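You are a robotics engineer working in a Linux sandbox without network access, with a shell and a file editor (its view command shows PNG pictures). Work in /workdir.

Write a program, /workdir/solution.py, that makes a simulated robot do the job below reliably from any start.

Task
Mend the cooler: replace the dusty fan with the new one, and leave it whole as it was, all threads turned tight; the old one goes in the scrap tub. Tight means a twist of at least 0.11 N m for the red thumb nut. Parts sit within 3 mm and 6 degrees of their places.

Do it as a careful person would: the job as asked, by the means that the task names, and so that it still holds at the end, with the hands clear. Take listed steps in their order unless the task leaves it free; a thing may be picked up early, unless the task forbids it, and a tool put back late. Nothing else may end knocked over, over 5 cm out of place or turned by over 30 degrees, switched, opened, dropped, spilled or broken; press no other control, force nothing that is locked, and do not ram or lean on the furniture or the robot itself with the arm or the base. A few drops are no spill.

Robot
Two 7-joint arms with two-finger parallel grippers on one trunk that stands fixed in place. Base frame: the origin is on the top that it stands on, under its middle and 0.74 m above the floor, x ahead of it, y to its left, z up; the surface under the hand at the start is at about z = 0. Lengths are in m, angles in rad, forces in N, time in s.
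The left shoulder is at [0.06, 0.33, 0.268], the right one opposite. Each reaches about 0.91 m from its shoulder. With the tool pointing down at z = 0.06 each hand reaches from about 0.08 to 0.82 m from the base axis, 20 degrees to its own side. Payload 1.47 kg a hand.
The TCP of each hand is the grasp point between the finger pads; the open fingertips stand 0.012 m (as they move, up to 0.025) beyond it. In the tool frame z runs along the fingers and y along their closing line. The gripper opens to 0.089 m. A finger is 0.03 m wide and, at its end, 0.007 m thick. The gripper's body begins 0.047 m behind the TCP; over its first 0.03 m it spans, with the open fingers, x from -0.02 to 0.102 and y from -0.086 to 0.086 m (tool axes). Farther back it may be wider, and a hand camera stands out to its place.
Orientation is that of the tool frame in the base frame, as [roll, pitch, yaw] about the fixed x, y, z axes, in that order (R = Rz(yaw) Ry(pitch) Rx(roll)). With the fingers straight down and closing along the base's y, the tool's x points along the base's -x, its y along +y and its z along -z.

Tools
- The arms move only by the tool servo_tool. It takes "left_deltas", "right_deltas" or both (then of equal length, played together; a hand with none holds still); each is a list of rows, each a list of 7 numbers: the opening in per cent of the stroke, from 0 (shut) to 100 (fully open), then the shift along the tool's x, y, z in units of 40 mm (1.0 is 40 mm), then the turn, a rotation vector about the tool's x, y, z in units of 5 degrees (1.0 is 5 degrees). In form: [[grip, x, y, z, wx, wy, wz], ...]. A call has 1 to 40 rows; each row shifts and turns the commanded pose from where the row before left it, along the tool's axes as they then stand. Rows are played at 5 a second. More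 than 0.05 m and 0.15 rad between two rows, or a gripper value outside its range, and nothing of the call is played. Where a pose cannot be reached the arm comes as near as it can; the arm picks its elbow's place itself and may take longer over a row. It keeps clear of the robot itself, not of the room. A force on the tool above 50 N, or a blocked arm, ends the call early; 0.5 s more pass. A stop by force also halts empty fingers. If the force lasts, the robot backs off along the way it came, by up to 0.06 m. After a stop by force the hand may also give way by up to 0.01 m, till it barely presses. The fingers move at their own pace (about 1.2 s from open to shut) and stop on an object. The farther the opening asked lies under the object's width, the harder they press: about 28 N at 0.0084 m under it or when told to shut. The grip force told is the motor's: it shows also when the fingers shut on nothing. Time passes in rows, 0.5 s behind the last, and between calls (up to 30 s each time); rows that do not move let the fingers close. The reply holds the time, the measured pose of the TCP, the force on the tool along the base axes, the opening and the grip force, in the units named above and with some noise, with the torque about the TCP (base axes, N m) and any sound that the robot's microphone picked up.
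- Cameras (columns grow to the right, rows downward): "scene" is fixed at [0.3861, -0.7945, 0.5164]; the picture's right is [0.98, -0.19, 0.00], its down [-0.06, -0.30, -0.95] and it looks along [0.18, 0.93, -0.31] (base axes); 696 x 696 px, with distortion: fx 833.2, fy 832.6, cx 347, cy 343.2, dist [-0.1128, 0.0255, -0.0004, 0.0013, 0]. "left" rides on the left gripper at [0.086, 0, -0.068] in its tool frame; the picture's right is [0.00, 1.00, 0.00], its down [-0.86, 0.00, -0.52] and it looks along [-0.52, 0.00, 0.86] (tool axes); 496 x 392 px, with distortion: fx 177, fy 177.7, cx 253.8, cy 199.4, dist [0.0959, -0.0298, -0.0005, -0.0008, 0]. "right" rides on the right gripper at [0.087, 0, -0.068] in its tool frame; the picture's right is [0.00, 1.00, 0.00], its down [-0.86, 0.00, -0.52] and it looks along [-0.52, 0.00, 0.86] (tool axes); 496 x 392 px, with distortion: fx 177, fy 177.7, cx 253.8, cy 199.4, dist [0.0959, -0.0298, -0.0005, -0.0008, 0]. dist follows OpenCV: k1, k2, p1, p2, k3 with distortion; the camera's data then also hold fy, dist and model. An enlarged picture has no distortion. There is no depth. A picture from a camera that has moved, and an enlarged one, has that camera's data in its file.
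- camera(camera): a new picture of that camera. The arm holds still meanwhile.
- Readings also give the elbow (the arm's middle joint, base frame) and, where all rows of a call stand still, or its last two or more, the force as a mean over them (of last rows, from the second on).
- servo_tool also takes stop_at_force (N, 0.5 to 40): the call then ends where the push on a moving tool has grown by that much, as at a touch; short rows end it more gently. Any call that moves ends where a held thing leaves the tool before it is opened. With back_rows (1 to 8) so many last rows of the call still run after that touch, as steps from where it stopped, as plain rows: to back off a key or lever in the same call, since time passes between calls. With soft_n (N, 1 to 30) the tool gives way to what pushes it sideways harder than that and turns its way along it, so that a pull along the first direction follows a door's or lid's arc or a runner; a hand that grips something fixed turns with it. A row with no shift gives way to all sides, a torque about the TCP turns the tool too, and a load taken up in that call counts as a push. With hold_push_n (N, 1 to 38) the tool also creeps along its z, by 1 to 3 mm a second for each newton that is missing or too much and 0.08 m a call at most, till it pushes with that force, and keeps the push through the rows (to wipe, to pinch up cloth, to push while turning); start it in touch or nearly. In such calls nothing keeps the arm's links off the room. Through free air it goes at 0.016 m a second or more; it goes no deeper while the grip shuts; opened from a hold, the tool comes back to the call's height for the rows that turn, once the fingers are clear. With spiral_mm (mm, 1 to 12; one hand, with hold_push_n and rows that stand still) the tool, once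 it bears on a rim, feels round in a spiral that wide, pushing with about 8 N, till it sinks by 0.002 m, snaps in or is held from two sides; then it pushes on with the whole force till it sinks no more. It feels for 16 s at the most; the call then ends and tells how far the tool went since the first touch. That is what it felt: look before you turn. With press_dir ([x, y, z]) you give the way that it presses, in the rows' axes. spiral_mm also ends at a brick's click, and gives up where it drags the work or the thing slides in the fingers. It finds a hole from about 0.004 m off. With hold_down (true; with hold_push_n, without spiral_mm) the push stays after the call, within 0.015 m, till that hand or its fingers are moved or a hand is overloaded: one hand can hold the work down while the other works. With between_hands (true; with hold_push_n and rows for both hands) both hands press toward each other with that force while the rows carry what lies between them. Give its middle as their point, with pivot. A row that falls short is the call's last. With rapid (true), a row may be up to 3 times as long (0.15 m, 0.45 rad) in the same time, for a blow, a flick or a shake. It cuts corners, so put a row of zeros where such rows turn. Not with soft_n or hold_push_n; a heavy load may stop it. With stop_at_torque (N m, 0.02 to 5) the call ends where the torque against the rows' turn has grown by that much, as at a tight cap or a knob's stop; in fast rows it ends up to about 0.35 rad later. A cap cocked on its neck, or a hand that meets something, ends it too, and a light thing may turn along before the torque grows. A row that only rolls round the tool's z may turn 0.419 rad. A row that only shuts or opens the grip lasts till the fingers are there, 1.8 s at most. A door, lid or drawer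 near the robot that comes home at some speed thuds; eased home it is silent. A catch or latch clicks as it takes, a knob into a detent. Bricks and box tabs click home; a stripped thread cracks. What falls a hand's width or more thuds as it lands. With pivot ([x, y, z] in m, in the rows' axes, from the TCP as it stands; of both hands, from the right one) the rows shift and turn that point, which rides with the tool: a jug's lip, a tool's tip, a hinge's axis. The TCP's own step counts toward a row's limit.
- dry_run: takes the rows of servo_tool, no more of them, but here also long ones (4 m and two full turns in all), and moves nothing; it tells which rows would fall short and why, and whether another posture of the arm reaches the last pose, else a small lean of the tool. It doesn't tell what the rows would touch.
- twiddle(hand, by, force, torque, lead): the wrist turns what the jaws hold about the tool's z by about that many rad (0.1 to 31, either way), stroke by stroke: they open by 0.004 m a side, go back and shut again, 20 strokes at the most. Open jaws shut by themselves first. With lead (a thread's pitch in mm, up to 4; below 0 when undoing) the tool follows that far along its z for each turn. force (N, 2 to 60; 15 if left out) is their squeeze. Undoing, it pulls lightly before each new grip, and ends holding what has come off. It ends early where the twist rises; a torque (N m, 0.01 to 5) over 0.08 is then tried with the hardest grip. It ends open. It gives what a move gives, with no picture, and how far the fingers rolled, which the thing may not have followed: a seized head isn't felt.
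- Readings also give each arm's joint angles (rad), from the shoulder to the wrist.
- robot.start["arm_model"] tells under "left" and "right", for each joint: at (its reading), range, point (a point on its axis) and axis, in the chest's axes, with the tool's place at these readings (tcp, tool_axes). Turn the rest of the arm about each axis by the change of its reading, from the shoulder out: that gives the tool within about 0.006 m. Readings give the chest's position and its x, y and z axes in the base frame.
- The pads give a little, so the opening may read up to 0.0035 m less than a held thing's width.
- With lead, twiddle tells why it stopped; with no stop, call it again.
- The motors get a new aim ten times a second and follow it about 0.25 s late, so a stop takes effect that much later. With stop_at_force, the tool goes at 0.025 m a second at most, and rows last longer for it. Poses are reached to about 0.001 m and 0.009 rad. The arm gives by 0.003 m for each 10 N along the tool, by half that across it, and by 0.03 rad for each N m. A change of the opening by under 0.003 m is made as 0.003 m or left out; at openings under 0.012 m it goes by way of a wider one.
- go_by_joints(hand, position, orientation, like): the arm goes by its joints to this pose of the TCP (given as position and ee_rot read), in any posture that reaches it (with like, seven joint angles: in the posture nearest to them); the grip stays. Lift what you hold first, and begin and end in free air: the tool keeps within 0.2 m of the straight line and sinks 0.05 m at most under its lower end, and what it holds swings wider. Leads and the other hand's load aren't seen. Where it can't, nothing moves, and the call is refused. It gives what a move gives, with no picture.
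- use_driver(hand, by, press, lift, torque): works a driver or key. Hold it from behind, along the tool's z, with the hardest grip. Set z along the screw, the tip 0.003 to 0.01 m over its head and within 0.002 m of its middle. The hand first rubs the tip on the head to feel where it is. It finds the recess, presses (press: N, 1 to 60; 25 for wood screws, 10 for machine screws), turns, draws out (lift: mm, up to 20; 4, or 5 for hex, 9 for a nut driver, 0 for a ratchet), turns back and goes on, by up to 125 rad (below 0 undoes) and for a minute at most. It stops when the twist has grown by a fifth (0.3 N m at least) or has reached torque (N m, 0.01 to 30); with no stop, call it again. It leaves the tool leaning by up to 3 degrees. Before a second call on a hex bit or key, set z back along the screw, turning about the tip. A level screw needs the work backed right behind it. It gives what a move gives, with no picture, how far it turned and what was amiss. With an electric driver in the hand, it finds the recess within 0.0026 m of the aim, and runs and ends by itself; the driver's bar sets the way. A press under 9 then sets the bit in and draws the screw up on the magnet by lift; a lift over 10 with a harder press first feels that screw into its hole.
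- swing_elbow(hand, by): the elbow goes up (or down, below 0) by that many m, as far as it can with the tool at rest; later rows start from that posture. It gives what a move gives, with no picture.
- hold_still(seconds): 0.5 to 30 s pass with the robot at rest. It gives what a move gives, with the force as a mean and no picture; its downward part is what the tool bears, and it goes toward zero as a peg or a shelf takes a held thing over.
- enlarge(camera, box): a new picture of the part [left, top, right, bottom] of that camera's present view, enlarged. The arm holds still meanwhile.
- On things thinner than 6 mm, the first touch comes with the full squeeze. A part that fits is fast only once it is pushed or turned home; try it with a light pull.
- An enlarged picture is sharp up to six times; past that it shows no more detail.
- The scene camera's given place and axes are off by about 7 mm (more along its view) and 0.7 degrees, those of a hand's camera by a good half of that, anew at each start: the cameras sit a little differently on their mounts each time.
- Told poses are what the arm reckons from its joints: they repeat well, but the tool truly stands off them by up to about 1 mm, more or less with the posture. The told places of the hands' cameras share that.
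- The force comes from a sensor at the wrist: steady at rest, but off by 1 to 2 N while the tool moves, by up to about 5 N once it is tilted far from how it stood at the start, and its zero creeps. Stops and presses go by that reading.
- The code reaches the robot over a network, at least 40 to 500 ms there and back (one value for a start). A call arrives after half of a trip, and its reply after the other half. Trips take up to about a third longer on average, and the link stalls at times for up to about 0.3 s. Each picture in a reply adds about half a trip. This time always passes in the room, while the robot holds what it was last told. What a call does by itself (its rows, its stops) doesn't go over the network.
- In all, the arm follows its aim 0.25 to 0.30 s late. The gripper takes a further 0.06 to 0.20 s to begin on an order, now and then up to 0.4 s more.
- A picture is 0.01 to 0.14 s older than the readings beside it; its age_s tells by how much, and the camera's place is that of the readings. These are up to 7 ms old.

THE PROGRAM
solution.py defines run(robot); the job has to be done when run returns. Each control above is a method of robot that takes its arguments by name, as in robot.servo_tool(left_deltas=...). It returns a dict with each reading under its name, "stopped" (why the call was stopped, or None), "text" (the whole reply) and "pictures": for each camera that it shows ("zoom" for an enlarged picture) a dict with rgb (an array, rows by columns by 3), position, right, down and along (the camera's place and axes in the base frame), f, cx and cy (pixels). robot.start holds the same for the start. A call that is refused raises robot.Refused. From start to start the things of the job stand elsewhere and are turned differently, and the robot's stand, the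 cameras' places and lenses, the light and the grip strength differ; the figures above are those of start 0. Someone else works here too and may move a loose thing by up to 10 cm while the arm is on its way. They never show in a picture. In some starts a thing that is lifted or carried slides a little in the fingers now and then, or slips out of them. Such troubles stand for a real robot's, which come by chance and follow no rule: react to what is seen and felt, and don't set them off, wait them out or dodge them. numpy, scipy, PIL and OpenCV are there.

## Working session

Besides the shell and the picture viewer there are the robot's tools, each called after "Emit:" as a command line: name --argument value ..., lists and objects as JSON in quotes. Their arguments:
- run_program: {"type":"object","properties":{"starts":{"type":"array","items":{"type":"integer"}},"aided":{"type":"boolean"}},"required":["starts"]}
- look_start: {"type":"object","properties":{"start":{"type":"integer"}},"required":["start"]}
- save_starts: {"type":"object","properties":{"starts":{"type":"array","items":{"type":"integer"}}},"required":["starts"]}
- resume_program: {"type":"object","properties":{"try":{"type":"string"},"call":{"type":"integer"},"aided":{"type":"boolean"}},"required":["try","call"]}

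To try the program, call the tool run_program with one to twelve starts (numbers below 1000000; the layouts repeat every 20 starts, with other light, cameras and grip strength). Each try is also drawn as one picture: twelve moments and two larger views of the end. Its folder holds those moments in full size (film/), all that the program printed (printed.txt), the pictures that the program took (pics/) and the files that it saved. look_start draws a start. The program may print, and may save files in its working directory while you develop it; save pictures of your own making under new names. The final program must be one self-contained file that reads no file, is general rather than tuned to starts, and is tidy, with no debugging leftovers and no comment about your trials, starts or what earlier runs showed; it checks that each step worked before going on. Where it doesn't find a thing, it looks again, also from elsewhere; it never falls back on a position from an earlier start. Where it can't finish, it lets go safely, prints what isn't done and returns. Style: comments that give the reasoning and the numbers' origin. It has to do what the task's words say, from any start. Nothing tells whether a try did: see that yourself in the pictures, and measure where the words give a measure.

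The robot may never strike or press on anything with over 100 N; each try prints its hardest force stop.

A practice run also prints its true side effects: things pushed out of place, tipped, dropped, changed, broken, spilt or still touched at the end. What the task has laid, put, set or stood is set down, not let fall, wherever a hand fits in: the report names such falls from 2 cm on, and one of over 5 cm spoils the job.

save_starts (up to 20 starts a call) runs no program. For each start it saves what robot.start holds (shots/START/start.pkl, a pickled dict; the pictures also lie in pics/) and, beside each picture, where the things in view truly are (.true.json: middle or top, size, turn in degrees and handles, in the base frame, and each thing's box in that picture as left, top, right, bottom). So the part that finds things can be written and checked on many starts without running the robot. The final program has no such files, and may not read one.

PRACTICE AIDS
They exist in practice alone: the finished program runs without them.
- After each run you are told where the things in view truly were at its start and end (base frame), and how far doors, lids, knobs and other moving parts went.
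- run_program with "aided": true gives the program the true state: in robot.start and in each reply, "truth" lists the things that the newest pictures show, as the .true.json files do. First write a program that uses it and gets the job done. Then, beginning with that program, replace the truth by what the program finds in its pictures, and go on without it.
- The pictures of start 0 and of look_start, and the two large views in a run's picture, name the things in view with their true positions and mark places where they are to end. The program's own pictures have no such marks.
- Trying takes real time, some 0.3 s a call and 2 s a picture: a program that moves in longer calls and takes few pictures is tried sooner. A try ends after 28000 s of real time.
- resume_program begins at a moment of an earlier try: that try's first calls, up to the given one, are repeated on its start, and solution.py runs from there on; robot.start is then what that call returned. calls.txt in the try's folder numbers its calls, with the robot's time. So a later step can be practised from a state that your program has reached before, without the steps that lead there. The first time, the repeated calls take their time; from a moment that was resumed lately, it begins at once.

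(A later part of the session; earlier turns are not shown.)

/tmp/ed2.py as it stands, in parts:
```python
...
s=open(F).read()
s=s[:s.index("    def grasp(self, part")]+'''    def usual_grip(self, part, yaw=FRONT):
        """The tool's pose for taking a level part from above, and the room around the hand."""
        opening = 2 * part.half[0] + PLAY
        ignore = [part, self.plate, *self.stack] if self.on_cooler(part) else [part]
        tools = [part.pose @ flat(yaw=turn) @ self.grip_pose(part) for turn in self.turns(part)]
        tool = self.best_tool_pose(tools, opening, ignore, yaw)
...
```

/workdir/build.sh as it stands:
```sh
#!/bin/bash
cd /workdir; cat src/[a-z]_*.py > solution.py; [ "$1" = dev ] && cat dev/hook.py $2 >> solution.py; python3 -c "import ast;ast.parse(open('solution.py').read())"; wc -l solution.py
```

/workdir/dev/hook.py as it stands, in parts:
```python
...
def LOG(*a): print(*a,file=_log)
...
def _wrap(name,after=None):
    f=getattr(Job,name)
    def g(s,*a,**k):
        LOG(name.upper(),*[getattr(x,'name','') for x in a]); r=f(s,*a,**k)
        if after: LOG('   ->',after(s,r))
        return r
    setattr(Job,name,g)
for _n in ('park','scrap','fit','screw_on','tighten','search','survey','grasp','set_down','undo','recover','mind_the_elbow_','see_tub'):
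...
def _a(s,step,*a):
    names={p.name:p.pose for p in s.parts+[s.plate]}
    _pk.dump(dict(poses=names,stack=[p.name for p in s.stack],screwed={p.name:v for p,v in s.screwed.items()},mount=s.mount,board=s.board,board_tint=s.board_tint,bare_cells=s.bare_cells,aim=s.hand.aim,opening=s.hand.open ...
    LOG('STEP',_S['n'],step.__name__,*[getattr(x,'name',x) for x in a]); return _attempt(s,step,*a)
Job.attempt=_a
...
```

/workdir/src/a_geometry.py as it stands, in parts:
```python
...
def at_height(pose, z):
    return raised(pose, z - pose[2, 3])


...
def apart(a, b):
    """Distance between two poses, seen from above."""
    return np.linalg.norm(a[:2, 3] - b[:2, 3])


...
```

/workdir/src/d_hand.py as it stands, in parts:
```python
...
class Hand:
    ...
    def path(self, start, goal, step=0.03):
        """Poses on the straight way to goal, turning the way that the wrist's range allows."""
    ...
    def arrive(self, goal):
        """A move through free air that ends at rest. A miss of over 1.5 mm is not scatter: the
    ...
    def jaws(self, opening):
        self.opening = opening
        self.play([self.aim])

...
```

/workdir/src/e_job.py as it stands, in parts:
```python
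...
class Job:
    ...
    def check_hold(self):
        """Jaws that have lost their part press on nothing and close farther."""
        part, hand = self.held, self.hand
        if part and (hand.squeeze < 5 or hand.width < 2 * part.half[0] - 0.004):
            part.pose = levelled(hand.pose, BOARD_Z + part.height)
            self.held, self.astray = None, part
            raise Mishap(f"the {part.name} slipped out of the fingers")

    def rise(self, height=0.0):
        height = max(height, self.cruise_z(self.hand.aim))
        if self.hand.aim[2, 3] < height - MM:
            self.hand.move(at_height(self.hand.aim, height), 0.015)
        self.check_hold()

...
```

```bash
cd /workdir; cat src/a_geometry.py src/b_shapes.py src/d_hand.py
```

```text
"""Mend the cooler: swap its dusty fan for the new one and screw it together again.

The cooler is a stack on two studs: fan, blue dust filter, white finger guard and two red
thumb nuts. The left hand does all the work and finds each part with its own camera, by
fitting the part's edges to an enlarged picture. It looks again right before every grasp
and every fitting, and checks each step by sight, by the jaws' opening or by force.

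Poses are 4 x 4 matrices in the base frame. A part's pose is that of the middle of its top
face. Sizes of things were measured in the hand camera's pictures.
"""
from contextlib import suppress
from dataclasses import dataclass
from itertools import product
from typing import Callable

import cv2
import numpy as np
from scipy.ndimage import gaussian_filter, maximum_filter
from scipy.spatial.transform import Rotation

MM = 0.001
DEG = np.pi / 180
QUARTER = np.pi / 2

BOARD_Z = 0.008                 # top of the project board; the table is at 0
BOARD_HALF = (0.33, 0.165)
PLATE_Z = 0.053                 # the cooler's plate, on which the fan sits
STUD_Z = 0.098                  # tips of the studs
STUD_OFFSET = 0.025             # the studs stand on one diagonal of a 50 mm square
TUB_FLOOR_Z = 0.012
PITCH_MM = 0.7                  # the studs are M4

# What the fingers have to keep clear of: the middle of each block's top, and half its size.
COOLER_BLOCKS = [((0, -0.003, 0.013), (0.080, 0.055)),      # base
                 ((0, -0.044, 0.038), (0.078, 0.009)),      # resistors and binding posts
                 ((0, 0, 0.050), (0.062, 0.035)),           # fins
                 ((0, 0, PLATE_Z), (0.036, 0.036)),
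                 ((STUD_OFFSET, STUD_OFFSET, STUD_Z), (0.003, 0.003)),
                 ((-STUD_OFFSET, -STUD_OFFSET, STUD_Z), (0.003, 0.003))]
TUB_BLOCKS = [((0, 0, -0.024), (0.058, 0.052)),
              *[((side * 0.057, 0, 0), (0.003, 0.052)) for side in (-1, 1)],
              *[((0, side * 0.051, 0), (0.058, 0.003)) for side in (-1, 1)]]


class Mishap(Exception):
    """A step did not work, but may be tried again."""


class GiveUp(Exception):
    """The job cannot be carried on."""


# ---------------------------------------------------------------------------- poses

def flat(x=0.0, y=0.0, z=0.0, yaw=0.0):
    """A level pose."""
    return nudge([x, y, z, 0, 0, yaw])


def nudge(step):
    """The pose given by a shift and a rotation vector."""
    pose = np.eye(4)
    pose[:3, :3] = Rotation.from_rotvec(step[3:]).as_matrix()
    pose[:3, 3] = step[:3]
    return pose


def step_between(a, b):
    """Shift and rotation vector that lead from pose a to pose b, in a's axes."""
    relative = np.linalg.inv(a) @ b
    return np.r_[relative[:3, 3], Rotation.from_matrix(relative[:3, :3]).as_rotvec()]


def carry(pose, points):
    return points @ pose[:3, :3].T + pose[:3, 3]


def raised(pose, dz):
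    return flat(z=dz) @ pose


def at_height(pose, z):
    return raised(pose, z - pose[2, 3])


def yaw_of(pose):
    return np.arctan2(pose[1, 0], pose[0, 0])


def levelled(pose, z):
    return flat(pose[0, 3], pose[1, 3], z, yaw_of(pose))


def tilt_of(pose):
    """How far a pose's z axis leans from the vertical, be it up or down."""
    return np.arccos(min(1.0, abs(pose[2, 2])))


def pitch(angle):
    return nudge([0, 0, 0, 0, angle, 0])


def distance(a, b):
    return np.linalg.norm(a[:3, 3] - b[:3, 3])


def apart(a, b):
    """Distance between two poses, seen from above."""
    return np.linalg.norm(a[:2, 3] - b[:2, 3])


def wrap(angle, period=2 * np.pi):
    return (angle + period / 2) % period - period / 2


def turned_like(pose, model, period):
    """A pose turned by whole periods so as to be as like the model as it can."""
    return pose @ flat(yaw=period * round(wrap(yaw_of(model) - yaw_of(pose)) / period))


FINGERS_DOWN = nudge([0, 0, 0, np.pi, 0, 0])


def upright(tool):
    """A tool's pose with the fingers turned straight down."""
    return levelled(tool, tool[2, 3]) @ FINGERS_DOWN


def gaps_to(points, blocks):
    """The least distance from points to each block, below zero inside it. A block stands on
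    the table; it is given by the pose of its top and half its length and width."""
    gaps = []
    for top, half in blocks:
        local = (points - top[:3, 3]) @ top[:3, :3]
        x, y, z = np.abs(local[:, 0]) - half[0], np.abs(local[:, 1]) - half[1], local[:, 2]
        outside = np.sqrt(sum(np.maximum(beyond, 0) ** 2 for beyond in (x, y, z)))
        gaps.append(np.min(outside + np.minimum(np.maximum(np.maximum(x, y), z), 0)))
    return np.array(gaps)

# ---------------------------------------------------------------------------- shapes
# A shape is a list of points on edges. Each row holds x, y, z, the level direction that
# points away from the face, the depth of the wall under the edge (below zero for an edge at
# the foot of a wall), and 1 if the face is sure to be brighter than what lies beyond it.
# Arguments are in mm.

def ring(radius, z=0, wall=0, at=(0, 0), hole=False, bright=False):
    count = 4 * int(np.clip(radius, 4, 20))
    angle = (np.arange(count) + 0.5) * 2 * np.pi / count
    out = np.c_[np.cos(angle), np.sin(angle)]
    return np.c_[(at + radius * out) * MM, np.full(count, z * MM),
                 -out if hole else out, np.tile([wall * MM, bright], (count, 1))]


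def line(start, end, z=0, wall=0, gap=2.0, bright=False):
    """A straight edge with the face on its left."""
    along = np.subtract(end, start)
    length = np.linalg.norm(along)
    count = max(1, round(length / gap))
    share = (np.arange(count)[:, None] + 0.5) / count
    rest = [z * MM, along[1] / length, -along[0] / length, wall * MM, bright]
    return np.c_[(start + share * along) * MM, np.tile(rest, (count, 1))]


def rectangle(hx, hy, z=0, wall=0, corner=0, gap=2.0, hole=False):
    sides = [((-hx + corner, -hy), (hx - corner, -hy)), ((hx, -hy + corner), (hx, hy - corner)),
             ((hx - corner, hy), (-hx + corner, hy)), ((-hx, hy - corner), (-hx, -hy + corner))]
    return np.vstack([line(*(side[::-1] if hole else side), z, wall, gap) for side in sides])


def frame(thickness):
    """What fan, filter and guard share: a 60 mm square with an opening and four holes."""
    holes = [ring(2.35, 0, thickness, (x, y), hole=True) for x in (-25, 25) for y in (-25, 25)]
    return np.vstack([rectangle(30, 30, 0, thickness, corner=3.5),
                      ring(28, 0, thickness, hole=True), *holes])


def grille():
    """The guard's hub and its three rings, 1.8 mm wide and 2 mm under the top face."""
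    rings = [ring(radius + side * 0.9, -2, 1.5, hole=side < 0, bright=True)
             for radius in (11.25, 17.25, 23.2) for side in (1, -1)]
    return np.vstack([ring(5.8, -2, 1.5, bright=True), *rings])


def fins(inner, outer, rows=range(-5, 6)):
    """Stretches of the 11 bright fin tops, 2.8 mm wide, 6.69 mm apart, 3 mm under the plate."""
    return np.vstack([line((a * side, row * 6.69 - 1.4 * side), (b * side, row * 6.69 - 1.4 * side),
                           -3, 30, gap=3.5, bright=True)
                      for row in rows for a, b in ((inner, outer), (-outer, -inner))
                      for side in (1, -1)])


FIN_ENDS = np.vstack([line((61.85 * side, row * 6.69 - 0.6 * side),
                           (61.85 * side, row * 6.69 + 0.6 * side), -3, 30, gap=0.4, bright=True)
                      for row in range(-5, 6) for side in (1, -1)])
HEAT_SINK = np.vstack([fins(46, 60), FIN_ENDS])
PLATE = np.vstack([HEAT_SINK, fins(0, 14, range(-3, 4)), ring(28, 0, 3, hole=True),
                   rectangle(36, 36, 0, 3, corner=4)])
FAN = np.vstack([frame(25), ring(10, -0.8, bright=True), ring(12, -0.8, 10)])
FILTER = frame(9)
GUARD = np.vstack([frame(7), grille()])
NUT = np.vstack([ring(9.55, -0.7, 1), ring(9.55, -7.7, -7), *[ring(2.35, hole=True)] * 2])
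NUT_UNDERSIDE = np.vstack([ring(6, -0.3, 4), ring(2.35, hole=True),
                           ring(9.55, -4.7, 1), ring(9.55, -11.3, -7)])
TUB = np.vstack([rectangle(58, 52, 0, 28, 2, gap=4), rectangle(55, 49, 0, 24, 2, gap=4, hole=True)])

FRAME_FACE = np.array([[x * a, y * b, 0] for x in (-1, 1) for y in (-1, 1)
                       for a, b in ((19, 27), (27, 19), (21.6, 21.6))]) * MM


# Colours are told apart by ratios, which outlast changes of light and exposure. Each limit
# lies about halfway between the thing's own ratio and that of the brown board (red / green
# 1.3, green / blue 1.6) or, for blue, of the table (blue / red 1.4).

def is_red(face, middle):
    """Glare can bleach a nut's top, but not its bore."""
    return face[0] > 1.9 * face[1] or middle[0] > 2.5 * middle[1]


def is_blue(face, middle):
    return face[2] > 1.9 * face[0]


def is_yellow(face, middle):
    return face[1] > 2.1 * face[2]


def is_white(face, middle):
    return middle.max() < 1.5 * middle.min() and middle.sum() < 1.9 * face.sum()


def has_white_label(face, middle):
    """The new fan's label is over three times as bright as its frame, the dusty one's hardly."""
    return middle.sum() > 1.9 * face.sum()


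def is_dusty(face, middle):
    return not has_white_label(face, middle) and not is_blue(face, middle)


@dataclass(eq=False)
class Part:
    name: str
    edges: np.ndarray
    half: tuple                 # half its length and width
    height: float
    period: float               # turn after which it looks the same; 0 for a round thing
    face: np.ndarray            # points at which its colour is read
    has_colour: Callable
    seat_z: float = 0.0         # height of its underside when it sits on the cooler
    bite: float = 0.0           # how far the fingertips reach down its sides
    underside: tuple = None     # edges and colour test from below, if it has a wrong way up
    pose: np.ndarray = None     # where it was last seen or left

    def middle(self, pose):
        return pose @ flat(z=-self.height / 2)

    def hull(self):
        """Points all round the part, in its frame."""
        return np.vstack([carry(face, edges[:, :3]) for face, edges, _ in map(self.side, (False, True))])

    def turned_over(self):
        """The pose of the underside, in the part's frame."""
        return flat(z=-self.height) @ FINGERS_DOWN

    def side(self, below):
        """The pose of its top or its underside, all edges that show from there, and their colour test."""
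        edges, has_colour = below and self.underside or (self.edges, self.has_colour)
        if self.period:
            depth = -self.height / MM
            edges = np.vstack([edges, rectangle(30, 30, depth, depth, corner=3.5)])
        return self.turned_over() if below else np.eye(4), edges, has_colour


def square_part(name, edges, height, *rest):
    return Part(name, edges, (0.03, 0.03), height, QUARTER, FRAME_FACE, *rest)


def thumb_nut(name):
    """The fingertips take the 8 mm of knurled head and stay clear of the guard."""
    return Part(name, NUT, (0.0094, 0.0094), 0.012, 0, ring(6)[:, :3], is_red, 0.094, 0.0078,
                (NUT_UNDERSIDE, is_red))


# ---------------------------------------------------------------------------- the hand

FULL_OPENING = 0.0887
GIVE = 0.3 * MM     # how far the arm gives along the tool for each newton


def finger_reach(opening):
    """How far the fingertips stand beyond the TCP; felt out on the board."""
    return np.interp(opening, [0, 0.019, 0.027, 0.04, 0.06, 0.075, FULL_OPENING],
                     [0.0245, 0.0253, 0.0253, 0.0243, 0.0212, 0.0174, 0.0123])


def finger_outline(opening):
    """Points on the outer faces of the fingers and their knuckles, in the tool frame."""
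    back = np.array([0, 0, 0.005, 0.011, 0.018, 0.026, 0.035, 0.045, 0.055])
    out = np.interp(back, [0, 0.018, 0.035, 0.055], [0.007, 0.011, 0.024, 0.03]) * (np.arange(9) > 0)
    return np.array([(x, side * (opening / 2 + o), finger_reach(opening) - b) for b, o in zip(back, out)
                     for x in np.linspace(-0.015, 0.015, 5) for side in (-1, 1)])


BODY_OUTLINE = np.array(
    [(x, y, -0.047) for x in (-0.02, 0.02) for y in np.linspace(-0.086, 0.086, 13)]     # palm
    + [(x, y, -0.047) for x in np.linspace(0.035, 0.105, 6) for y in (-0.03, -0.01, 0.01, 0.03)]  # camera
    + [(radius * np.cos(angle), radius * np.sin(angle), z)                              # wrist
       for z, radius in ((-0.09, 0.06), (-0.115, 0.06), (-0.14, 0.06), (-0.2, 0.05), (-0.28, 0.09))
       for angle in np.arange(12) * 30 * DEG])


def hand_outline(opening):
    return np.vstack([finger_outline(opening), BODY_OUTLINE])


class Hand:
    """One arm. Rows count from the pose last commanded, so that is kept here as aim.

    The arm lands within about 0.3 mm of its aim, anew with each move, so nothing is gained by
    correcting small misses from the readings.
    """

    def __init__(self, robot, side):
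        self.robot, self.side = robot, side
        self.shoulder = robot.start["arm_model"][side]["point"][0]
        self.read(robot.start)
        self.aim, self.opening = self.pose, self.width

    def read(self, reply):
        turn = Rotation.from_euler("xyz", reply[self.side + "_ee_rot"]).as_rotvec()
        self.pose = nudge([*reply[self.side + "_position"], *turn])
        self.width = reply[self.side + "_gripper_width"]
        self.squeeze = reply[self.side + "_gripper_force"]
        self.lift = reply[self.side + "_contact_force"][2]
        self.twist = reply[self.side + "_moment"][2]
        self.joints = reply[self.side + "_joint angles"]

    def bearing(self, pose):
        """The direction from the shoulder to a pose."""
        return np.arctan2(pose[1, 3] - self.shoulder[1], pose[0, 3] - self.shoulder[0])

    def wound(self, pose):
        """A pose's yaw, counted on past a half turn as the wrist stands."""
        return self.joints[6] + wrap(yaw_of(pose) - self.joints[6])

    def path(self, start, goal, step=0.03):
        """Poses on the straight way to goal, turning the way that the wrist's range allows."""
        yaw = self.wound(start)
        turn = wrap(yaw_of(goal) - yaw)
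        if abs(yaw + turn) > 185 * DEG and abs(turn) > 10 * DEG:
            turn -= np.sign(turn) * 2 * np.pi
        lean = step_between(start, flat(yaw=-turn) @ goal)[3:]
        shift = goal[:3, 3] - start[:3, 3]
        # A row may turn 0.15 rad at most.
        count = int(max(np.linalg.norm(shift) / step, (abs(turn) + np.linalg.norm(lean)) / 0.13)) + 1
        poses = []
        for share in np.arange(1, count + 1) / count:
            poses.append(flat(yaw=share * turn) @ start @ nudge([0, 0, 0, *(share * lean)]))
            poses[-1][:3, 3] = start[:3, 3] + share * shift
        return poses

    def play(self, poses, **options):
        """Goes through these poses. Gives the reason if it was stopped on the way."""
        percent = float(np.clip(100 * self.opening / FULL_OPENING, 0, 100))
        for first in range(0, len(poses), 40):
            way = [self.aim, *poses[first:first + 40]]
            steps = [step_between(a, b) / ([0.04] * 3 + [5 * DEG] * 3) for a, b in zip(way, way[1:])]
            reply = self.robot.servo_tool(
                **{self.side + "_deltas": [[percent, *step.tolist()] for step in steps]}, **options)
            self.read(reply)
            self.aim = way[-1]
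            stopped = reply["stopped"]
            if stopped and "row's line" in stopped:
                way = [pose for a, b in zip(way, way[1:]) for pose in self.path(a, b, 0.2 * MM)]
                self.aim = min(way, key=lambda pose: np.linalg.norm(pose[:3, 3] - self.pose[:3, 3]))
            elif stopped:
                self.aim = self.pose
            elif "hold_push_n" in options:
                self.aim = at_height(self.aim, self.pose[2, 3] - GIVE * options["hold_push_n"])
            if stopped:
                return stopped
        return None

    def arrive(self, goal):
        """A move through free air that ends at rest. A miss of over 1.5 mm is not scatter: the
        aim kept here has then drifted from the robot's, as it can in contact."""
        for _ in range(2):
            stopped = self.play(self.path(self.aim, goal) + [goal])
            if stopped or np.abs(self.pose[:3, 3] - goal[:3, 3]).max() < 1.5 * MM:
                return stopped
            self.aim = self.pose
        return None

    def move(self, goal, step=0.03, **options):
        return self.play(self.path(self.aim, goal, step), **options)

    def go_elbow_up(self, goal):
        """Goes to a pose with the whole arm in one upright plane. It stays near that posture
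        from then on; from others, shoulder and elbow can swing out into the leaflet."""
        bearing = self.bearing(goal)
        self.read(self.robot.go_by_joints(
            hand=self.side, position=goal[:3, 3].tolist(), orientation=[np.pi, 0.0, yaw_of(goal)],
            like=[-bearing, 0.2, 0.0, 1.9, 0.0, 1.1, yaw_of(goal) - bearing]))
        self.aim = goal

    def jaws(self, opening):
        self.opening = opening
        self.play([self.aim])

    def roll(self, angle, step, axis=np.eye(4), **options):
        """Turns about an axis that rides with the tool; above zero is clockwise seen from above."""
        count = int(np.ceil(abs(angle) / step))
        turns = [flat(yaw=angle * k / count) for k in range(1, count + 1)]
        return self.play([self.aim @ axis @ turn @ np.linalg.inv(axis) for turn in turns], **options)

    def twiddle(self, **options):
        reply = self.robot.twiddle(hand=self.side, **options)
        self.read(reply)
        self.aim, self.opening = self.pose, self.width
        return reply["stopped"], abs(reply["fingers rolled"])
```

```bash
cd /workdir; cat src/c_vision.py src/c_vision2.py
```

```text
# ---------------------------------------------------------------------------- vision

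class View:
    """A picture and its camera. mount corrects the told camera pose, in the camera's axes."""

    def __init__(self, picture, mount=np.eye(4)):
        self.rgb = picture["rgb"].astype(np.float32)
        self.smooth = cv2.GaussianBlur(self.rgb, (0, 0), 0.7)
        axes = np.array([picture[key] for key in ("right", "down", "along")]).T
        self.told = nudge([*picture["position"], *Rotation.from_matrix(axes).as_rotvec()])
        self.pose = self.told @ mount
        self.focal = np.array([picture["f"], picture.get("fy", picture["f"])])
        self.centre = np.array([picture["cx"], picture["cy"]])
        self.dist = picture.get("dist")

    def pixels(self, points, camera=None):
        camera = self.pose if camera is None else camera
        local = (points - camera[:3, 3]) @ camera[:3, :3]
        xy = local[..., :2] / np.maximum(local[..., 2:], 1e-3)
        if self.dist is not None:
            # The tangential terms stay under a pixel. The radial ones are held beyond the
            # picture's corners, where they would fold back.
            r2 = np.minimum((xy ** 2).sum(-1, keepdims=True), 3.0)
            xy = xy * (1 + self.dist[0] * r2 + self.dist[1] * r2 ** 2)
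        return xy * self.focal + self.centre

    def pixel_size(self, point):
        return np.linalg.norm(point - self.pose[:3, 3]) / self.focal[0]

    def facing(self, pose):
        """The cosine of the angle under which a face is seen; below zero from behind."""
        sight = self.pose[:3, 3] - pose[:3, 3]
        return sight @ pose[:3, 2] / np.linalg.norm(sight)

    def sample(self, pixels, image=None):
        """Colours at these pixels; NaN outside the picture."""
        table = np.clip(pixels, -9, 9999).astype(np.float32).reshape(len(pixels), -1, 2)
        colours = cv2.remap(self.smooth if image is None else image, table, None,
                            cv2.INTER_LINEAR, borderValue=(np.nan,) * 3)
        return colours.reshape(*pixels.shape[:-1], 3)

    def colours(self, part, pose):
        """The colours of a part's face and of its middle."""
        for points in (part.face, ring(1.5)[:, :3]):
            colours = self.sample(self.pixels(carry(pose, points)))
            colours = colours[np.isfinite(colours).all(1)]
            yield np.median(colours, axis=0) + 2 if len(colours) else np.full(3, np.nan)

    def plan(self, plane, half, cell):
        """The picture redrawn as a map of a plane, and the point under each of its cells."""
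        nx, ny = np.round(np.broadcast_to(half, 2) / cell).astype(int)
        x, y = np.meshgrid(np.arange(-nx, nx + 1) * cell, np.arange(-ny, ny + 1) * cell)
        points = carry(plane, np.stack([x, y, 0 * x], -1))
        blur = max(0.3, 0.4 * cell / self.pixel_size(plane[:3, 3]))
        image = cv2.GaussianBlur(self.rgb, (0, 0), blur)
        return self.sample(self.pixels(points), image), points


def edge_directions(image):
    """Each cell's edge direction in four numbers: cosine and sine of twice its angle, for which
    it does not matter which side is the brighter, and the direction toward the darker side.
    Steps of 4 % a cell count half, stronger ones all alike."""
    known = cv2.erode(np.isfinite(image).all(-1).astype(np.float32), np.ones((3, 3)))
    image = np.log(np.nan_to_num(image) + 12)
    gx, gy = (cv2.Sobel(image, cv2.CV_32F, *order) / 8 for order in ((1, 0), (0, 1)))
    weight = known / ((gx * gx + gy * gy).sum(-1) + 0.04 ** 2)
    field = np.dstack([(gx * gx - gy * gy).sum(-1) * weight, (2 * gx * gy).sum(-1) * weight,
                       -gx.sum(-1) * np.sqrt(weight / 3), -gy.sum(-1) * np.sqrt(weight / 3)])
    return cv2.GaussianBlur(field.astype(np.float32), (0, 0), 0.7)


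def shown(shape, eye):
    """Which of a shape's points show as a clean edge from eye, given in the shape's frame."""
    sight = eye - shape[:, :3]
    strip = np.abs(shape[:, 5]) * (sight[:, :2] * shape[:, 3:5]).sum(1) / np.abs(sight[:, 2])
    # A wall that shows as a thin strip blurs its upper edge with its lower one.
    return np.where(shape[:, 5] < 0, strip > 0.15 * MM, (strip < 0.15 * MM) | (strip > 1.2 * MM))


def candidates(view, shape, plane, half, cell, turns, count):
    """The poses in a window of a plane at which a shape matches best, best first."""
    margin = int(np.linalg.norm(shape[:, :2], axis=1).max() / cell) + 2
    image, points = view.plan(plane, np.add(half, margin * cell), cell)
    field = edge_directions(image)
    eye = carry(np.linalg.inv(plane), view.pose[:3, 3])
    scores = []
    for turn in turns:
        spin = flat(yaw=turn)[:2, :2]
        # Edges under the top face show shifted toward the camera.
        xy = eye[:2] + (shape[:, :2] @ spin.T - eye[:2]) * eye[2] / (eye[2] - shape[:, 2:3])
        i, j = np.clip(np.round(xy / cell).astype(int) + margin, 0, 2 * margin).T
        nx, ny = (shape[:, 3:5] @ spin.T).T
        expected = np.c_[nx * nx - ny * ny, 2 * nx * ny, nx, ny]
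        expected *= np.where(shape[:, 6:], [0, 0, 1, 1], [1, 1, 0, 0])
        expected[(shape[:, 5] < 0) & ~shown(shape, carry(flat(yaw=-turn), eye))] = 0
        template = np.zeros((2 * margin + 1, 2 * margin + 1, 4), np.float32)
        np.add.at(template, (j, i), expected / len(shape))
        scores.append(cv2.matchTemplate(field, template, cv2.TM_CCORR))
    best, which = np.max(scores, axis=0), np.argmax(scores, axis=0)
    peaks = np.argwhere((best == cv2.dilate(best, np.ones((9, 9)))) & (best > 0.12))
    for j, i in sorted(peaks, key=lambda peak: -best[tuple(peak)])[:count]:
        pose = plane @ flat(yaw=turns[which[j, i]])
        pose[:3, 3] = points[j + margin, i + margin]
        yield pose


def find_edges(view, shape, pose, reach, camera=None):
    """Searches the picture across each of the shape's edges, up to reach from it.

    Gives the pixels found, the normals there (in m a pixel), weights, and which points count.
    """
    camera = view.pose if camera is None else camera
    points = carry(pose, shape[:, :3])
    pixels = view.pixels(points, camera)
    ahead = np.c_[-shape[:, 4], shape[:, 3], np.zeros(len(shape))] @ pose[:3, :3].T
    tangent = view.pixels(points + 1e-4 * ahead, camera) - pixels
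    tangent /= np.linalg.norm(tangent, axis=1, keepdims=True) + 1e-12
    normal = tangent[:, ::-1] * [-1, 1]     # outward, as a face is seen from above
    scale = view.focal[0] / np.median((points - camera[:3, 3]) @ camera[:3, 2])

    span = max(reach * scale, 1.5)
    across = np.arange(-np.ceil(span) - 1, np.ceil(span) + 1.1, 0.5)
    along = np.array([-1, 0, 1]) * max(0.4 * MM * scale, 0.7)
    profile = view.sample(pixels[:, None, None] + across[:, None, None] * normal[:, None, None]
                          + along[:, None] * tangent[:, None, None]).mean(2)
    counts = np.isfinite(profile).all((1, 2)) & shown(shape, carry(np.linalg.inv(pose), camera[:3, 3]))

    profile = np.nan_to_num(profile)
    change = profile[:, 2:] - profile[:, :-2]
    slope = np.linalg.norm(change, axis=-1) * ((shape[:, 6:] == 0) | (change.sum(-1) < 0))
    before, peak, after, across = slope[:, :-2], slope[:, 1:-1], slope[:, 2:], across[2:-2]
    merit = ((peak >= before) & (peak > after)) * np.sqrt(peak) * np.exp(-(across / span) ** 2)
    pick = np.arange(len(shape)), merit.argmax(1)
    before, peak, after = before[pick], peak[pick], after[pick]
    # The picture's grain makes slopes of 2 or 3 grey levels; one of 5 counts half.
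    weight = counts * (merit[pick] > 0) * peak ** 2 / (peak ** 2 + 5.0 ** 2)
    offset = across[pick[1]] + 0.25 * (before - after) / np.minimum(before - 2 * peak + after, -1e-6)
    offset = np.where(weight > 0, offset, 0)
    return pixels + offset[:, None] * normal, normal / scale, weight, counts


def adjust(residuals, weight, start, spread, outlier):
    """Robust least squares. spread says how far each unknown is expected to lie from zero."""
    unknowns, prior = start, 1 / np.square(spread)
    for _ in range(4):
        error = residuals(unknowns)
        slopes = np.array([(residuals(unknowns + step) - error) / 1e-6
                           for step in np.eye(len(start)) * 1e-6]).T
        trust = weight / (1 + (error / outlier) ** 2) ** 2 / (0.5 * MM) ** 2
        unknowns = unknowns - np.linalg.solve(slopes.T @ (slopes * trust[:, None]) + np.diag(prior),
                                              slopes.T @ (trust * error) + prior * unknowns)
    return unknowns


def misses(view, shape, pose, found, camera=None):
    """How far, in m, each of the shape's points lies from the edge found for it."""
    return ((view.pixels(carry(pose, shape[:, :3]), camera) - found[0]) * found[1]).sum(1)


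# How far a fit may move a pose: along x, y and z, then about them.
LYING = np.array([10 * MM, 10 * MM, 0.2 * MM, 0.05 * DEG, 0.05 * DEG, 5 * DEG])
ANYHOW = np.array([10 * MM, 10 * MM, 5 * MM, 10 * DEG, 10 * DEG, 5 * DEG])
GOOD_FIT = 0.55     # a true match has 0.7 to 0.9 of its edges in place, a chance one 0.4


def share_in_place(view, shape, pose):
    pixel = view.pixel_size(pose[:3, 3])
    found = find_edges(view, shape, pose, max(0.8 * MM, 2 * pixel))
    in_place = np.abs(misses(view, shape, pose, found)) < max(0.3 * MM, 0.6 * pixel)
    return (found[2] * in_place).sum() / max(found[3].sum(), len(shape) / 2)


def refine(view, shape, pose, spread):
    """Fits a shape to the picture. Gives its pose and the share of its edges found in place."""
    step, pixel = np.zeros(6), view.pixel_size(pose[:3, 3])
    for reach in (1.5 * MM, 1.0 * MM, 0.8 * MM, 0.6 * MM):
        reach = max(reach, 1.5 * pixel)
        found = find_edges(view, shape, pose @ nudge(step), reach)
        step = adjust(lambda s: misses(view, shape, pose @ nudge(s), found), found[2], step,
                      spread, 0.4 * reach)
    return pose @ nudge(step), share_in_place(view, shape, pose @ nudge(step))


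def sightings(view, part, plane, half, cell=0.5 * MM, spread=LYING, turns=None):
    """Where a part shows within a window of a plane: (share of edges, pose), best first."""
    if turns is None:
        step = 1.5 * cell / max(part.half)
        turns = np.arange(-part.period / 2, part.period / 2, step) if part.period else [0.0]
    seen = []
    for pose in candidates(view, part.edges, plane, half, cell, turns, count=12):
        if len(seen) < 3 and part.has_colour(*view.colours(part, pose)):
            seen.append(refine(view, part.edges, pose, spread)[::-1])
    return sorted((s for s in seen if s[0] > GOOD_FIT), key=lambda s: -s[0])


def find_board(views, around, half):
    """The board's pose: the rectangle of its size with most brown inside and least around it."""
    cell, margin = 0.004, 100
    votes = []
    for view in views:
        image, points = view.plan(flat(*around, BOARD_Z), half + margin * cell, cell)
        red, green, blue = np.moveaxis(np.log(image + 4), -1, 0)
        brown = (red - blue > 0.35) & (red - green < 0.55) & (green - blue > 0.15)
        votes.append(np.where(np.isfinite(red), np.where(brown, 1.0, -1.0), 0.0))
    votes = np.sign(np.sum(votes, axis=0) + 0.5 * np.max(votes, axis=0)).astype(np.float32)
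    x, y = np.meshgrid(*[np.arange(-margin, margin + 1) * cell] * 2)
    best = (-np.inf, None)
    for yaw in np.arange(-45, 135, 1.5) * DEG:
        beyond = np.maximum(np.abs(x * np.cos(yaw) + y * np.sin(yaw)) - BOARD_HALF[0],
                            np.abs(y * np.cos(yaw) - x * np.sin(yaw)) - BOARD_HALF[1])
        template = np.select([beyond < 0, beyond < 0.03], [1.0, -1.0]).astype(np.float32)
        scores = cv2.matchTemplate(votes, template / np.abs(template).sum(), cv2.TM_CCORR)
        _, score, _, (i, j) = cv2.minMaxLoc(scores)
        if score > best[0]:
            best = (score, flat(*points[j + margin, i + margin], yaw))
    return best[1] if best[0] > 0.35 else None


def tint(image):
    """Colour without its brightness."""
    light = np.log(image + 4)
    return light - light.mean(-1, keepdims=True)



# ---------------------------------------------------------------------------- fallen parts
# A fallen part may lie any way up. Each has a round edge, and a circle can be searched for
# through all places and leanings in several pictures at once; its outline then gives the rest.

def lattice(middle, half, cell):
    axes = [m + np.arange(-round(h / cell), round(h / cell) + 1) * cell for m, h in zip(middle, half)]
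    return np.stack(np.meshgrid(*axes, indexing="ij"), -1).astype(np.float32)


def leanings(most, step):
    """Turns that lean the z axis every way, up to so far and about step apart."""
    return [flat(yaw=azimuth) @ pitch(lean) for lean in np.linspace(0, most, int(most / step) + 2)
            for azimuth in np.linspace(0, 2 * np.pi, int(2 * np.pi * np.sin(lean) / step) + 1, False)]


def peaks(scores, size, count):
    """The indices of the highest local maxima."""
    found = np.argwhere((scores == maximum_filter(scores, size)) & (scores > 0))
    return [tuple(index) for index in found[np.argsort(-scores[tuple(found.T)])[:count]]]


def red_spots(views, middle, half):
    """The places in a box that look red in most of the pictures."""
    points = lattice(middle, half, 0.003)
    colours = [view.sample(view.pixels(points)) for view in views]
    votes = sum((colour[..., 0] > 1.8 * colour[..., 1] + 5).astype(float) for colour in colours)
    density = gaussian_filter((votes >= 2) * votes ** 2, 1.5)
    return [points[index] for index in peaks(density, 7, 5) if density[index] > 1.5]


def openings(views, middle, half):
    """The poses in a box at which the round opening of a square part matches best."""
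    radius, cell, reach = 0.028, 2.5 * MM, 12
    points = lattice(middle, np.add(half, reach * cell), cell)
    fields = []
    for view in views:
        shrink = min(1.0, view.pixel_size(middle) / (0.5 * cell))
        small = cv2.resize(view.rgb, None, fx=shrink, fy=shrink, interpolation=cv2.INTER_AREA)
        pixels = (view.pixels(points) + 0.5) * shrink - 0.5
        fields.append(np.nan_to_num(view.sample(pixels, edge_directions(small)[..., :3])[..., :2]))
    fields = np.moveaxis(np.concatenate(fields, -1), -1, 0).copy()

    size = np.array(points.shape[:3]) - 2 * reach
    best, which = np.zeros(size, np.float32), np.zeros(size, int)
    angle = np.arange(24) * 15 * DEG
    circle = radius * np.c_[np.cos(angle), np.sin(angle), 0 * angle]
    turns = leanings(QUARTER, 10 * DEG)
    for number, turn in enumerate(turns):
        plane, expected = flat(*middle) @ turn, []
        for view in views:
            pixels = view.pixels(carry(plane, circle)) @ [1, 1j]
            twice = -np.exp(2j * np.angle(np.roll(pixels, 1) - np.roll(pixels, -1)))[:12]
            # Without its mean, a flat ellipse does not match the cooler's parallel fins.
            twice = (twice - twice.mean()) * np.clip(3 * view.facing(plane) - 0.8, 0, 1)
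            expected += [twice.real, twice.imag]
        matches = np.tensordot(np.float32(expected).T, fields, 1) / (np.linalg.norm(expected) + 1)
        corners = np.round(carry(turn, circle) / cell).astype(int) + reach
        score = sum(matches[(k % 12, *map(slice, corner, corner + size))]
                    for k, corner in enumerate(corners))
        which[score > best] = number
        best = np.maximum(best, score)
    return [flat(*points[tuple(np.add(index, reach))]) @ turns[which[index]]
            for index in peaks(best, 3, 24)]


def refine_solid(views, part, pose):
    """Fits a part to all pictures at once. Gives the share of its edges found in place, in the
    better half of the pictures as it may be hidden in the others, and its pose."""
    step = np.zeros(6)
    sides = [(view, *part.side(view.facing(part.middle(pose)) < 0)) for view in views]
    for reach in (3 * MM, 2 * MM, 1.4 * MM, MM):
        finds = [find_edges(view, shape, pose @ nudge(step) @ face, reach)
                 for view, face, shape, _ in sides]

        def residuals(x):
            moved = pose @ nudge(x)
            return np.concatenate([misses(view, shape, moved @ face, found)
                                   for (view, face, shape, _), found in zip(sides, finds)])

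        weight = np.concatenate([found[2] for found in finds])
        step = adjust(residuals, weight, step, ANYHOW, 0.3 * reach)
    pose = pose @ nudge(step)
    shares = [share_in_place(view, shape, pose @ face) for view, face, shape, _ in sides]
    clearest = np.argmax([share * view.facing(pose @ face) for share, (view, face, *_) in zip(shares, sides)])
    view, face, _, has_colour = sides[clearest]
    if not has_colour(*view.colours(part, pose @ face)):
        return 0.0, pose
    return np.mean(sorted(shares)[len(views) // 2:]), pose


def find_fallen(views, part, middle, half, others):
    """The pose of a part that lies any way within a box, or None. others are the poses of
    things that could be taken for it."""
    if part.period:
        sides = [part.side(below) for below in ((False, True) if part.underside else (False,))]
        starts = [pose @ np.linalg.inv(face) for plane in openings(views, middle, half)
                  for view in sorted(views, key=lambda view: -view.facing(plane))[:2]
                  for face, shape, _ in sides
                  for pose in candidates(view, shape, plane, 0.004, 1.5 * MM, np.arange(0, 90, 5) * DEG, 1)]
    else:
        starts = [flat(*spot) @ turn @ flat(z=part.height / 2)
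                  for spot in red_spots(views, middle, half) for turn in leanings(np.pi, 35 * DEG)]

    # A fit can lock on to a neighbouring edge, so the best ones are shaken and fitted anew.
    shakes = [nudge(step) for step in np.kron([[1], [-1]], np.diag([0, 0, 0.004, 0.14, 0.14, 0.1])[2:])]
    best = []
    for _ in range(3):
        fits, best = best + [refine_solid(views, part, pose) for pose in starts], []
        for share, pose in sorted(fits, key=lambda fit: -fit[0]):
            upper = pose if pose[2, 2] > 0 else pose @ part.turned_over()
            if (all(distance(upper, other) > (4 * MM if part.period else 12 * MM) for other in others)
                    and all(distance(pose, kept) > 2 * MM for _, kept in best)):
                best.append((share, pose if part.underside else upper))
        starts = [pose @ shake for _, pose in best[:3] for shake in [np.eye(4), *shakes]]
    # Chance matches reach a share of 0.25 for the square parts, and 0.5 for the small nut.
    return best[0][1] if best and best[0][0] > (0.42 if part.period else 0.57) else None
```

```bash
cd /workdir; grep -n "STEP\|PRINT\|RECOVER\|SEARCH\|go_by\|LOCATE" runs/030_start109/log.txt | cut -c1-150; cat dev/x_drop.py; cat dev/lib.py; ls dev
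```

```text
1:STEP 0 find_work_area
6:  #4 t9 go_by n0 {'hand': 'left', 'position': [0.55, 0.28, 0.32999999999999996], 'orientation': [3.141592653589793, 0.0, np.float64(-0.7853981633974
10:STEP 6 get_bearings
63:STEP 22 g first thumb nut
104:STEP 40 g second thumb nut
147:STEP 59 g finger guard
187:STEP 76 g dust filter
190:  #78 t395 go_by n0 {'hand': 'left', 'position': [0.35925787018642985, 0.19803298830734117, 0.190768], 'orientation': [3.141592653589793, 0.0, np.
230:STEP 95 g dusty fan
233:  #97 t423 go_by n0 {'hand': 'left', 'position': [0.5637405713625624, 0.21463118209092208, 0.190768], 'orientation': [3.141592653589793, 0.0, np.f
281:STEP 116 g new fan
328:STEP 136 g dust filter
371:STEP 154 g finger guard
414:STEP 172 g first thumb nut -1
463:STEP 195 g second thumb nut 1
512:STEP 218 g first thumb nut
535:STEP 227 g second thumb nut
560:STEP 237 inspect
569:PRINT The cooler is mended.
import pickle
def views_around(job,place):
    job.hand.opening=FULL_OPENING; out=[]
    mid=levelled(place,0.04)
    tools=[flat(*mid[:2,3],0.24,FRONT)@flat(x=-OVERHEAD)@FINGERS_DOWN]
    tools+=[flat(*mid[:3,3],yaw*DEG)@FINGERS_DOWN@pitch(-15*DEG)@flat(0.054,0,-0.164) for yaw in (-145,-90,-35,20,75)]
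    for tool in tools:
        if job.clearance(tool,FULL_OPENING,())<0.02: continue
        job.hand.arrive(tool)
        pts=carry(flat(*mid[:2,3]),np.vstack([ring(130,z)[:,:3] for z in (8,60)]+[ring(70,110)[:,:3]]))
        px=job.wide.pixels(pts,job.hand.pose@job.camera@job.mount); lo=np.clip(px.min(0),0,[456,352]); hi=np.clip(px.max(0),lo+39,[495,391])
        r=job.robot.enlarge(camera='left',box=[int(v) for v in (*lo,*hi)]); out.append(dict(r['pictures']['zoom'])); tr=r.get('truth')
        _S.setdefault('all',{}).update({(t['name'],t.get('id',i if 'nut' in t['name'] else 0)):t for i,t in enumerate(tr or [])})
    return out
def _run(robot):
    job=restore(robot); h=job.hand; rng=np.random.default_rng(SEED)
    for part in [p for p in (job.new_fan,job.filter,job.guard,*job.nuts) if p not in job.stack]:
        try:
            job.take(part)
            r=0.025 if part.period else 0.0
            xy=rng.uniform(-1,1,2)*[0.07+r,0.05+r]
            at=job.plate.pose@flat(*xy)
            job.travel(flat(*at[:2,3],job.cruise_z()+0.004,rng.uniform(-90,60)*DEG)@FINGERS_DOWN)
            job.let_go(); h.play([h.aim]*4)
        except Mishap as e: LOG(e); job.held=None; at=h.pose
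        part.pose=None; h.move(at_height(h.aim,0.18)); _S['all']={}
        pics=views_around(job,at); h.move(upright(h.aim))
        pickle.dump(dict(pics=pics,truth=list(_S['all'].values()),mount=job.mount,centre=at[:3,3],plate=job.plate.pose,name=part.name,stack=[p.name for p in job.stack],known={p.name:p.pose for p in job.parts}),open('drop_%s.pkl'%part.name.replace(' ','_'),'wb'))
import sys, json, pickle, glob, numpy as np
from PIL import Image
exec(''.join(open(f).read() for f in sorted(glob.glob('/workdir/src/[a-z]_*.py'))))
np.set_printoptions(precision=4,suppress=True,linewidth=200)
def pic(f):
    d=json.load(open(f[:-4]+'.json')); d['rgb']=np.asarray(Image.open(f).convert('RGB')); return d
_x.py
base.py
cal.pkl
d0.py
d1.py
e1.py
e10.py
e2.py
e3.py
e4.py
e5.py
e6.py
e7.py
e8.py
e9.py
ed.py
hook.py
l1.py
lg.sh
lib.py
m1.py
mk.py
show.py
src_v1
t1.py
t2.py
t3.py
t4.py
t5.py
t6.py
v0.py
vis.py
x1.py
x2.py
x_a.py
x_drop.py
x_flip.py
x_leaf.py
x_post.py
x_under.py
x_views.py
```

```bash
cd /workdir; cat > dev/x_fault.py <<'E'
# dev only: lets parts fall on purpose, to exercise the recovery
_cross=Job.cross_to
def _c(s,goal):
    if 'rng' not in _S:
        _S['rng']=np.random.default_rng(int(abs(s.robot.start['left_position'][0])*1e4)+int(s.wide.rgb.sum())%1000); _S['drops']=0; _S['notes']=[]
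    g=_S['rng']
    if s.held and not s.astray and _S['drops']<3 and apart(s.hand.aim,goal)>0.05 and g.random()<0.3:
        s.rise(); a=s.hand.aim; d=apart(a,goal); off=min(d,g.uniform(0,0.12))
        near_start=apart(a,s.plate.pose)<apart(goal,s.plate.pose)
        f=off/d if near_start else 1-off/d
        way=s.hand.path(a,at_height(goal,a[2,3]),0.005); s.hand.arrive(way[min(len(way)-1,int(f*len(way)))])
        op=s.hand.opening; s.hand.jaws(s.hand.width+0.008); s.hand.jaws(op); _S['drops']+=1
        LOG('DROP',s.held.name,'%.3f from cooler'%apart(s.hand.pose,s.plate.pose))
        s.check_hold()
    _cross(s,goal)
Job.cross_to=_c
E
sed -i "s/LOG('STEP',_S\['n'\],step.__name__,/LOG('STEP',_S['n'],getattr(step,'nm',step.__name__),/; s/    setattr(Job,name,g)/    g.nm=name; setattr(Job,name,g)/" dev/hook.py
./build.sh dev dev/x_fault.py
```

```text
1730 solution.py
```

Emit:
run_program --starts '[1,2,3,4]' --aided true

```text
start 1: the program ran to its end; ended at 404 s after 152 calls; force stops 0; side effects: none; picture: runs/031_start1/film.png
truly, at the start (base frame, m): dummy load middle [0.563, 0.277, 0.053], turned 62.0 degrees; new fan middle [0.408, 0.062, 0.021], turned 118.0 degrees; blue dust filter middle [0.561, 0.278, 0.082], turned 62.0 degrees; white finger guard middle [0.561, 0.278, 0.09], turned 62.0 degrees; red thumb nut middle [0.571, 0.244, 0.1], turned 62.0 degrees; red thumb nut middle [0.55, 0.312, 0.1], turned 62.0 degrees; dusty fan middle [0.561, 0.278, 0.066], turned 62.0 degrees; scrap tub top [0.701, 0.413, 0.012], turned 46.0 degrees; cooler leaflet middle [0.336, 0.545, 0.133], turned 57.0 degrees; cooler project board middle [0.543, 0.281, 0.004], turned 46.0 degrees; scrap tub middle [0.701, 0.413, 0.022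], turned 46.0 degrees
truly, at the end (base frame, m): dummy load middle [0.563, 0.277, 0.053], turned 61.0 degrees; new fan middle [0.408, 0.062, 0.021], turned 118.0 degrees; blue dust filter middle [0.561, 0.278, 0.083], turned 61.0 degrees; white finger guard middle [0.561, 0.278, 0.09], turned 61.0 degrees; red thumb nut middle [0.728, 0.263, 0.018], turned 60.0 degrees; red thumb nut middle [0.55, 0.312, 0.1], turned 62.0 degrees; dusty fan middle [0.561, 0.278, 0.066], turned 61.0 degrees; scrap tub top [0.701, 0.413, 0.012], turned 46.0 degrees; cooler project board middle [0.543, 0.281, 0.004], turned 46.0 degrees; cooler leaflet middle [0.336, 0.545, 0.133], turned 57.0 degrees; yellow banana plug middle [0.14, 0.02, 0.007], turned 45.0 degrees; blue banana plug middle [0.079, 0.072, 0.007], turned 45.0 degrees; red banana plug middle [0.091, 0.027, 0.007], turned 45.0 degrees; black banana plug middle [0.041, 0.091, 0.007], turned 45.0 degrees; bench voltmeter middle [-0.037, 0.164, 0.02], turned 45.0 degrees
Trying again: the first thumb nut slipped out of the fingers.
Stopped: the first thumb nut is lost. Not done: take off the first thumb nut; take off the second thumb nut; take off the finger guard; take off the dust filter; put the dusty fan in the scrap tub; fit the new fan; fit the dust filter; fit the finger guard; screw on the first thumb nut; screw on the second thumb nut; tighten the first thumb nut; tighten the second thumb nut; check the cooler.
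sim time 403.6 calls 152 cpu 22

start 2: the program ran to its end; ended at 1211 s after 389 calls; force stops 0; side effects: none; picture: runs/031_start2/film.png
truly, at the start (base frame, m): dummy load middle [0.52, 0.274, 0.053], turned 53.0 degrees; new fan middle [0.44, 0.09, 0.021], turned -172.0 degrees; blue dust filter middle [0.517, 0.276, 0.082], turned 53.0 degrees; white finger guard middle [0.517, 0.276, 0.09], turned 53.0 degrees; red thumb nut middle [0.522, 0.241, 0.1], turned 53.0 degrees; red thumb nut middle [0.513, 0.311, 0.1], turned 53.0 degrees; dusty fan middle [0.517, 0.276, 0.066], turned 53.0 degrees; scrap tub top [0.705, 0.418, 0.012], turned 44.0 degrees; cooler leaflet middle [0.328, 0.517, 0.133], turned 50.0 degrees; cooler project board middle [0.544, 0.289, 0.004], turned 44.0 degrees
truly, at the end (base frame, m): dummy load middle [0.518, 0.274, 0.053], turned 54.0 degrees; new fan middle [0.515, 0.276, 0.065], turned -126.0 degrees; blue dust filter middle [0.515, 0.276, 0.082], turned 54.0 degrees; white finger guard middle [0.515, 0.276, 0.09], turned 54.0 degrees; red thumb nut middle [0.521, 0.241, 0.1], turned 71.0 degrees; red thumb nut middle [0.511, 0.311, 0.1], turned -2.0 degrees; dusty fan middle [0.705, 0.419, 0.025], turned 44.0 degrees; scrap tub top [0.705, 0.418, 0.012], turned 44.0 degrees; cooler project board middle [0.544, 0.289, 0.004], turned 44.0 degrees; cooler leaflet middle [0.328, 0.517, 0.133], turned 50.0 degrees; scrap tub middle [0.705, 0.418, 0.022], turned 44.0 degrees
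Trying again: the second thumb nut slipped out of the fingers.
Trying again: the finger guard slipped out of the fingers.
Trying again: the dust filter slipped out of the fingers.
The cooler is mended.
sim time 1211.4 calls 389 cpu 107

start 3: the program ran to its end; ended at 1038 s after 336 calls; force stops 0; side effects: none; picture: runs/031_start3/film.png
truly, at the start (base frame, m): dummy load middle [0.593, 0.208, 0.053], turned 51.0 degrees; new fan middle [0.447, 0.235, 0.021], turned -141.0 degrees; blue dust filter middle [0.591, 0.21, 0.082], turned 51.0 degrees; white finger guard middle [0.591, 0.21, 0.09], turned 51.0 degrees; red thumb nut middle [0.595, 0.174, 0.1], turned 51.0 degrees; red thumb nut middle [0.587, 0.245, 0.1], turned 51.0 degrees; dusty fan middle [0.591, 0.21, 0.066], turned 51.0 degrees; scrap tub top [0.547, 0.418, 0.012], turned -50.0 degrees; cooler leaflet middle [0.4, 0.567, 0.133], turned 42.0 degrees; scrap tub middle [0.547, 0.418, 0.022], turned -50.0 degrees; cooler project board middle [0.552, 0.297, 0.004], turned 47.0 degrees
truly, at the end (base frame, m): dummy load middle [0.592, 0.207, 0.053], turned 50.0 degrees; new fan middle [0.591, 0.209, 0.065], turned -130.0 degrees; blue dust filter middle [0.591, 0.209, 0.082], turned 50.0 degrees; white finger guard middle [0.591, 0.209, 0.09], turned 50.0 degrees; red thumb nut middle [0.593, 0.174, 0.1], turned 62.0 degrees; red thumb nut middle [0.587, 0.244, 0.1], turned -116.0 degrees; dusty fan middle [0.546, 0.42, 0.025], turned 130.0 degrees; scrap tub top [0.547, 0.418, 0.012], turned -50.0 degrees; cooler project board middle [0.552, 0.297, 0.004], turned 47.0 degrees; scrap tub middle [0.547, 0.418, 0.022], turned -50.0 degrees; cooler leaflet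 middle [0.4, 0.567, 0.133], turned 42.0 degrees
Trying again: the second thumb nut slipped out of the fingers.
Trying again: the tub could not be measured.
The cooler is mended.
sim time 1038.4 calls 336 cpu 46

start 4: the program ran to its end; ended at 1177 s after 382 calls; force stops 0; side effects: load fan old was dropped, not set down; picture: runs/031_start4/film.png
truly, at the start (base frame, m): dummy load middle [0.509, 0.239, 0.053], turned 62.0 degrees; new fan middle [0.446, 0.375, 0.021], turned 79.0 degrees; blue dust filter middle [0.506, 0.241, 0.082], turned 62.0 degrees; white finger guard middle [0.506, 0.241, 0.09], turned 62.0 degrees; red thumb nut middle [0.517, 0.207, 0.1], turned 62.0 degrees; red thumb nut middle [0.496, 0.274, 0.1], turned 62.0 degrees; dusty fan middle [0.506, 0.241, 0.066], turned 62.0 degrees; scrap tub top [0.669, 0.403, 0.012], turned 45.0 degrees; cooler leaflet middle [0.332, 0.546, 0.133], turned 43.0 degrees; cooler project board middle [0.511, 0.271, 0.004], turned 45.0 degrees; scrap tub middle [0.669, 0.403, 0.022], turned 45.0 degrees; yellow banana plug middle [0.14, 0.02, 0.007], turned 45.0 degrees
truly, at the end (base frame, m): dummy load middle [0.509, 0.239, 0.053], turned 63.0 degrees; new fan middle [0.507, 0.24, 0.065], turned 63.0 degrees; blue dust filter middle [0.507, 0.24, 0.082], turned 63.0 degrees; white finger guard middle [0.507, 0.24, 0.09], turned 63.0 degrees; red thumb nut middle [0.517, 0.207, 0.1], turned 98.0 degrees; red thumb nut middle [0.496, 0.274, 0.1], turned -28.0 degrees; dusty fan middle [0.67, 0.401, 0.025], turned 45.0 degrees; scrap tub top [0.669, 0.402, 0.012], turned 45.0 degrees; cooler project board middle [0.511, 0.271, 0.004], turned 45.0 degrees; cooler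 leaflet middle [0.332, 0.546, 0.133], turned 43.0 degrees; scrap tub middle [0.669, 0.402, 0.022], turned 45.0 degrees
Trying again: the dusty fan slipped out of the fingers.
Trying again: the dusty fan slipped out of the fingers.
Trying again: the dusty fan slipped out of the fingers.
The cooler is mended.
sim time 1176.6 calls 382 cpu 113
```

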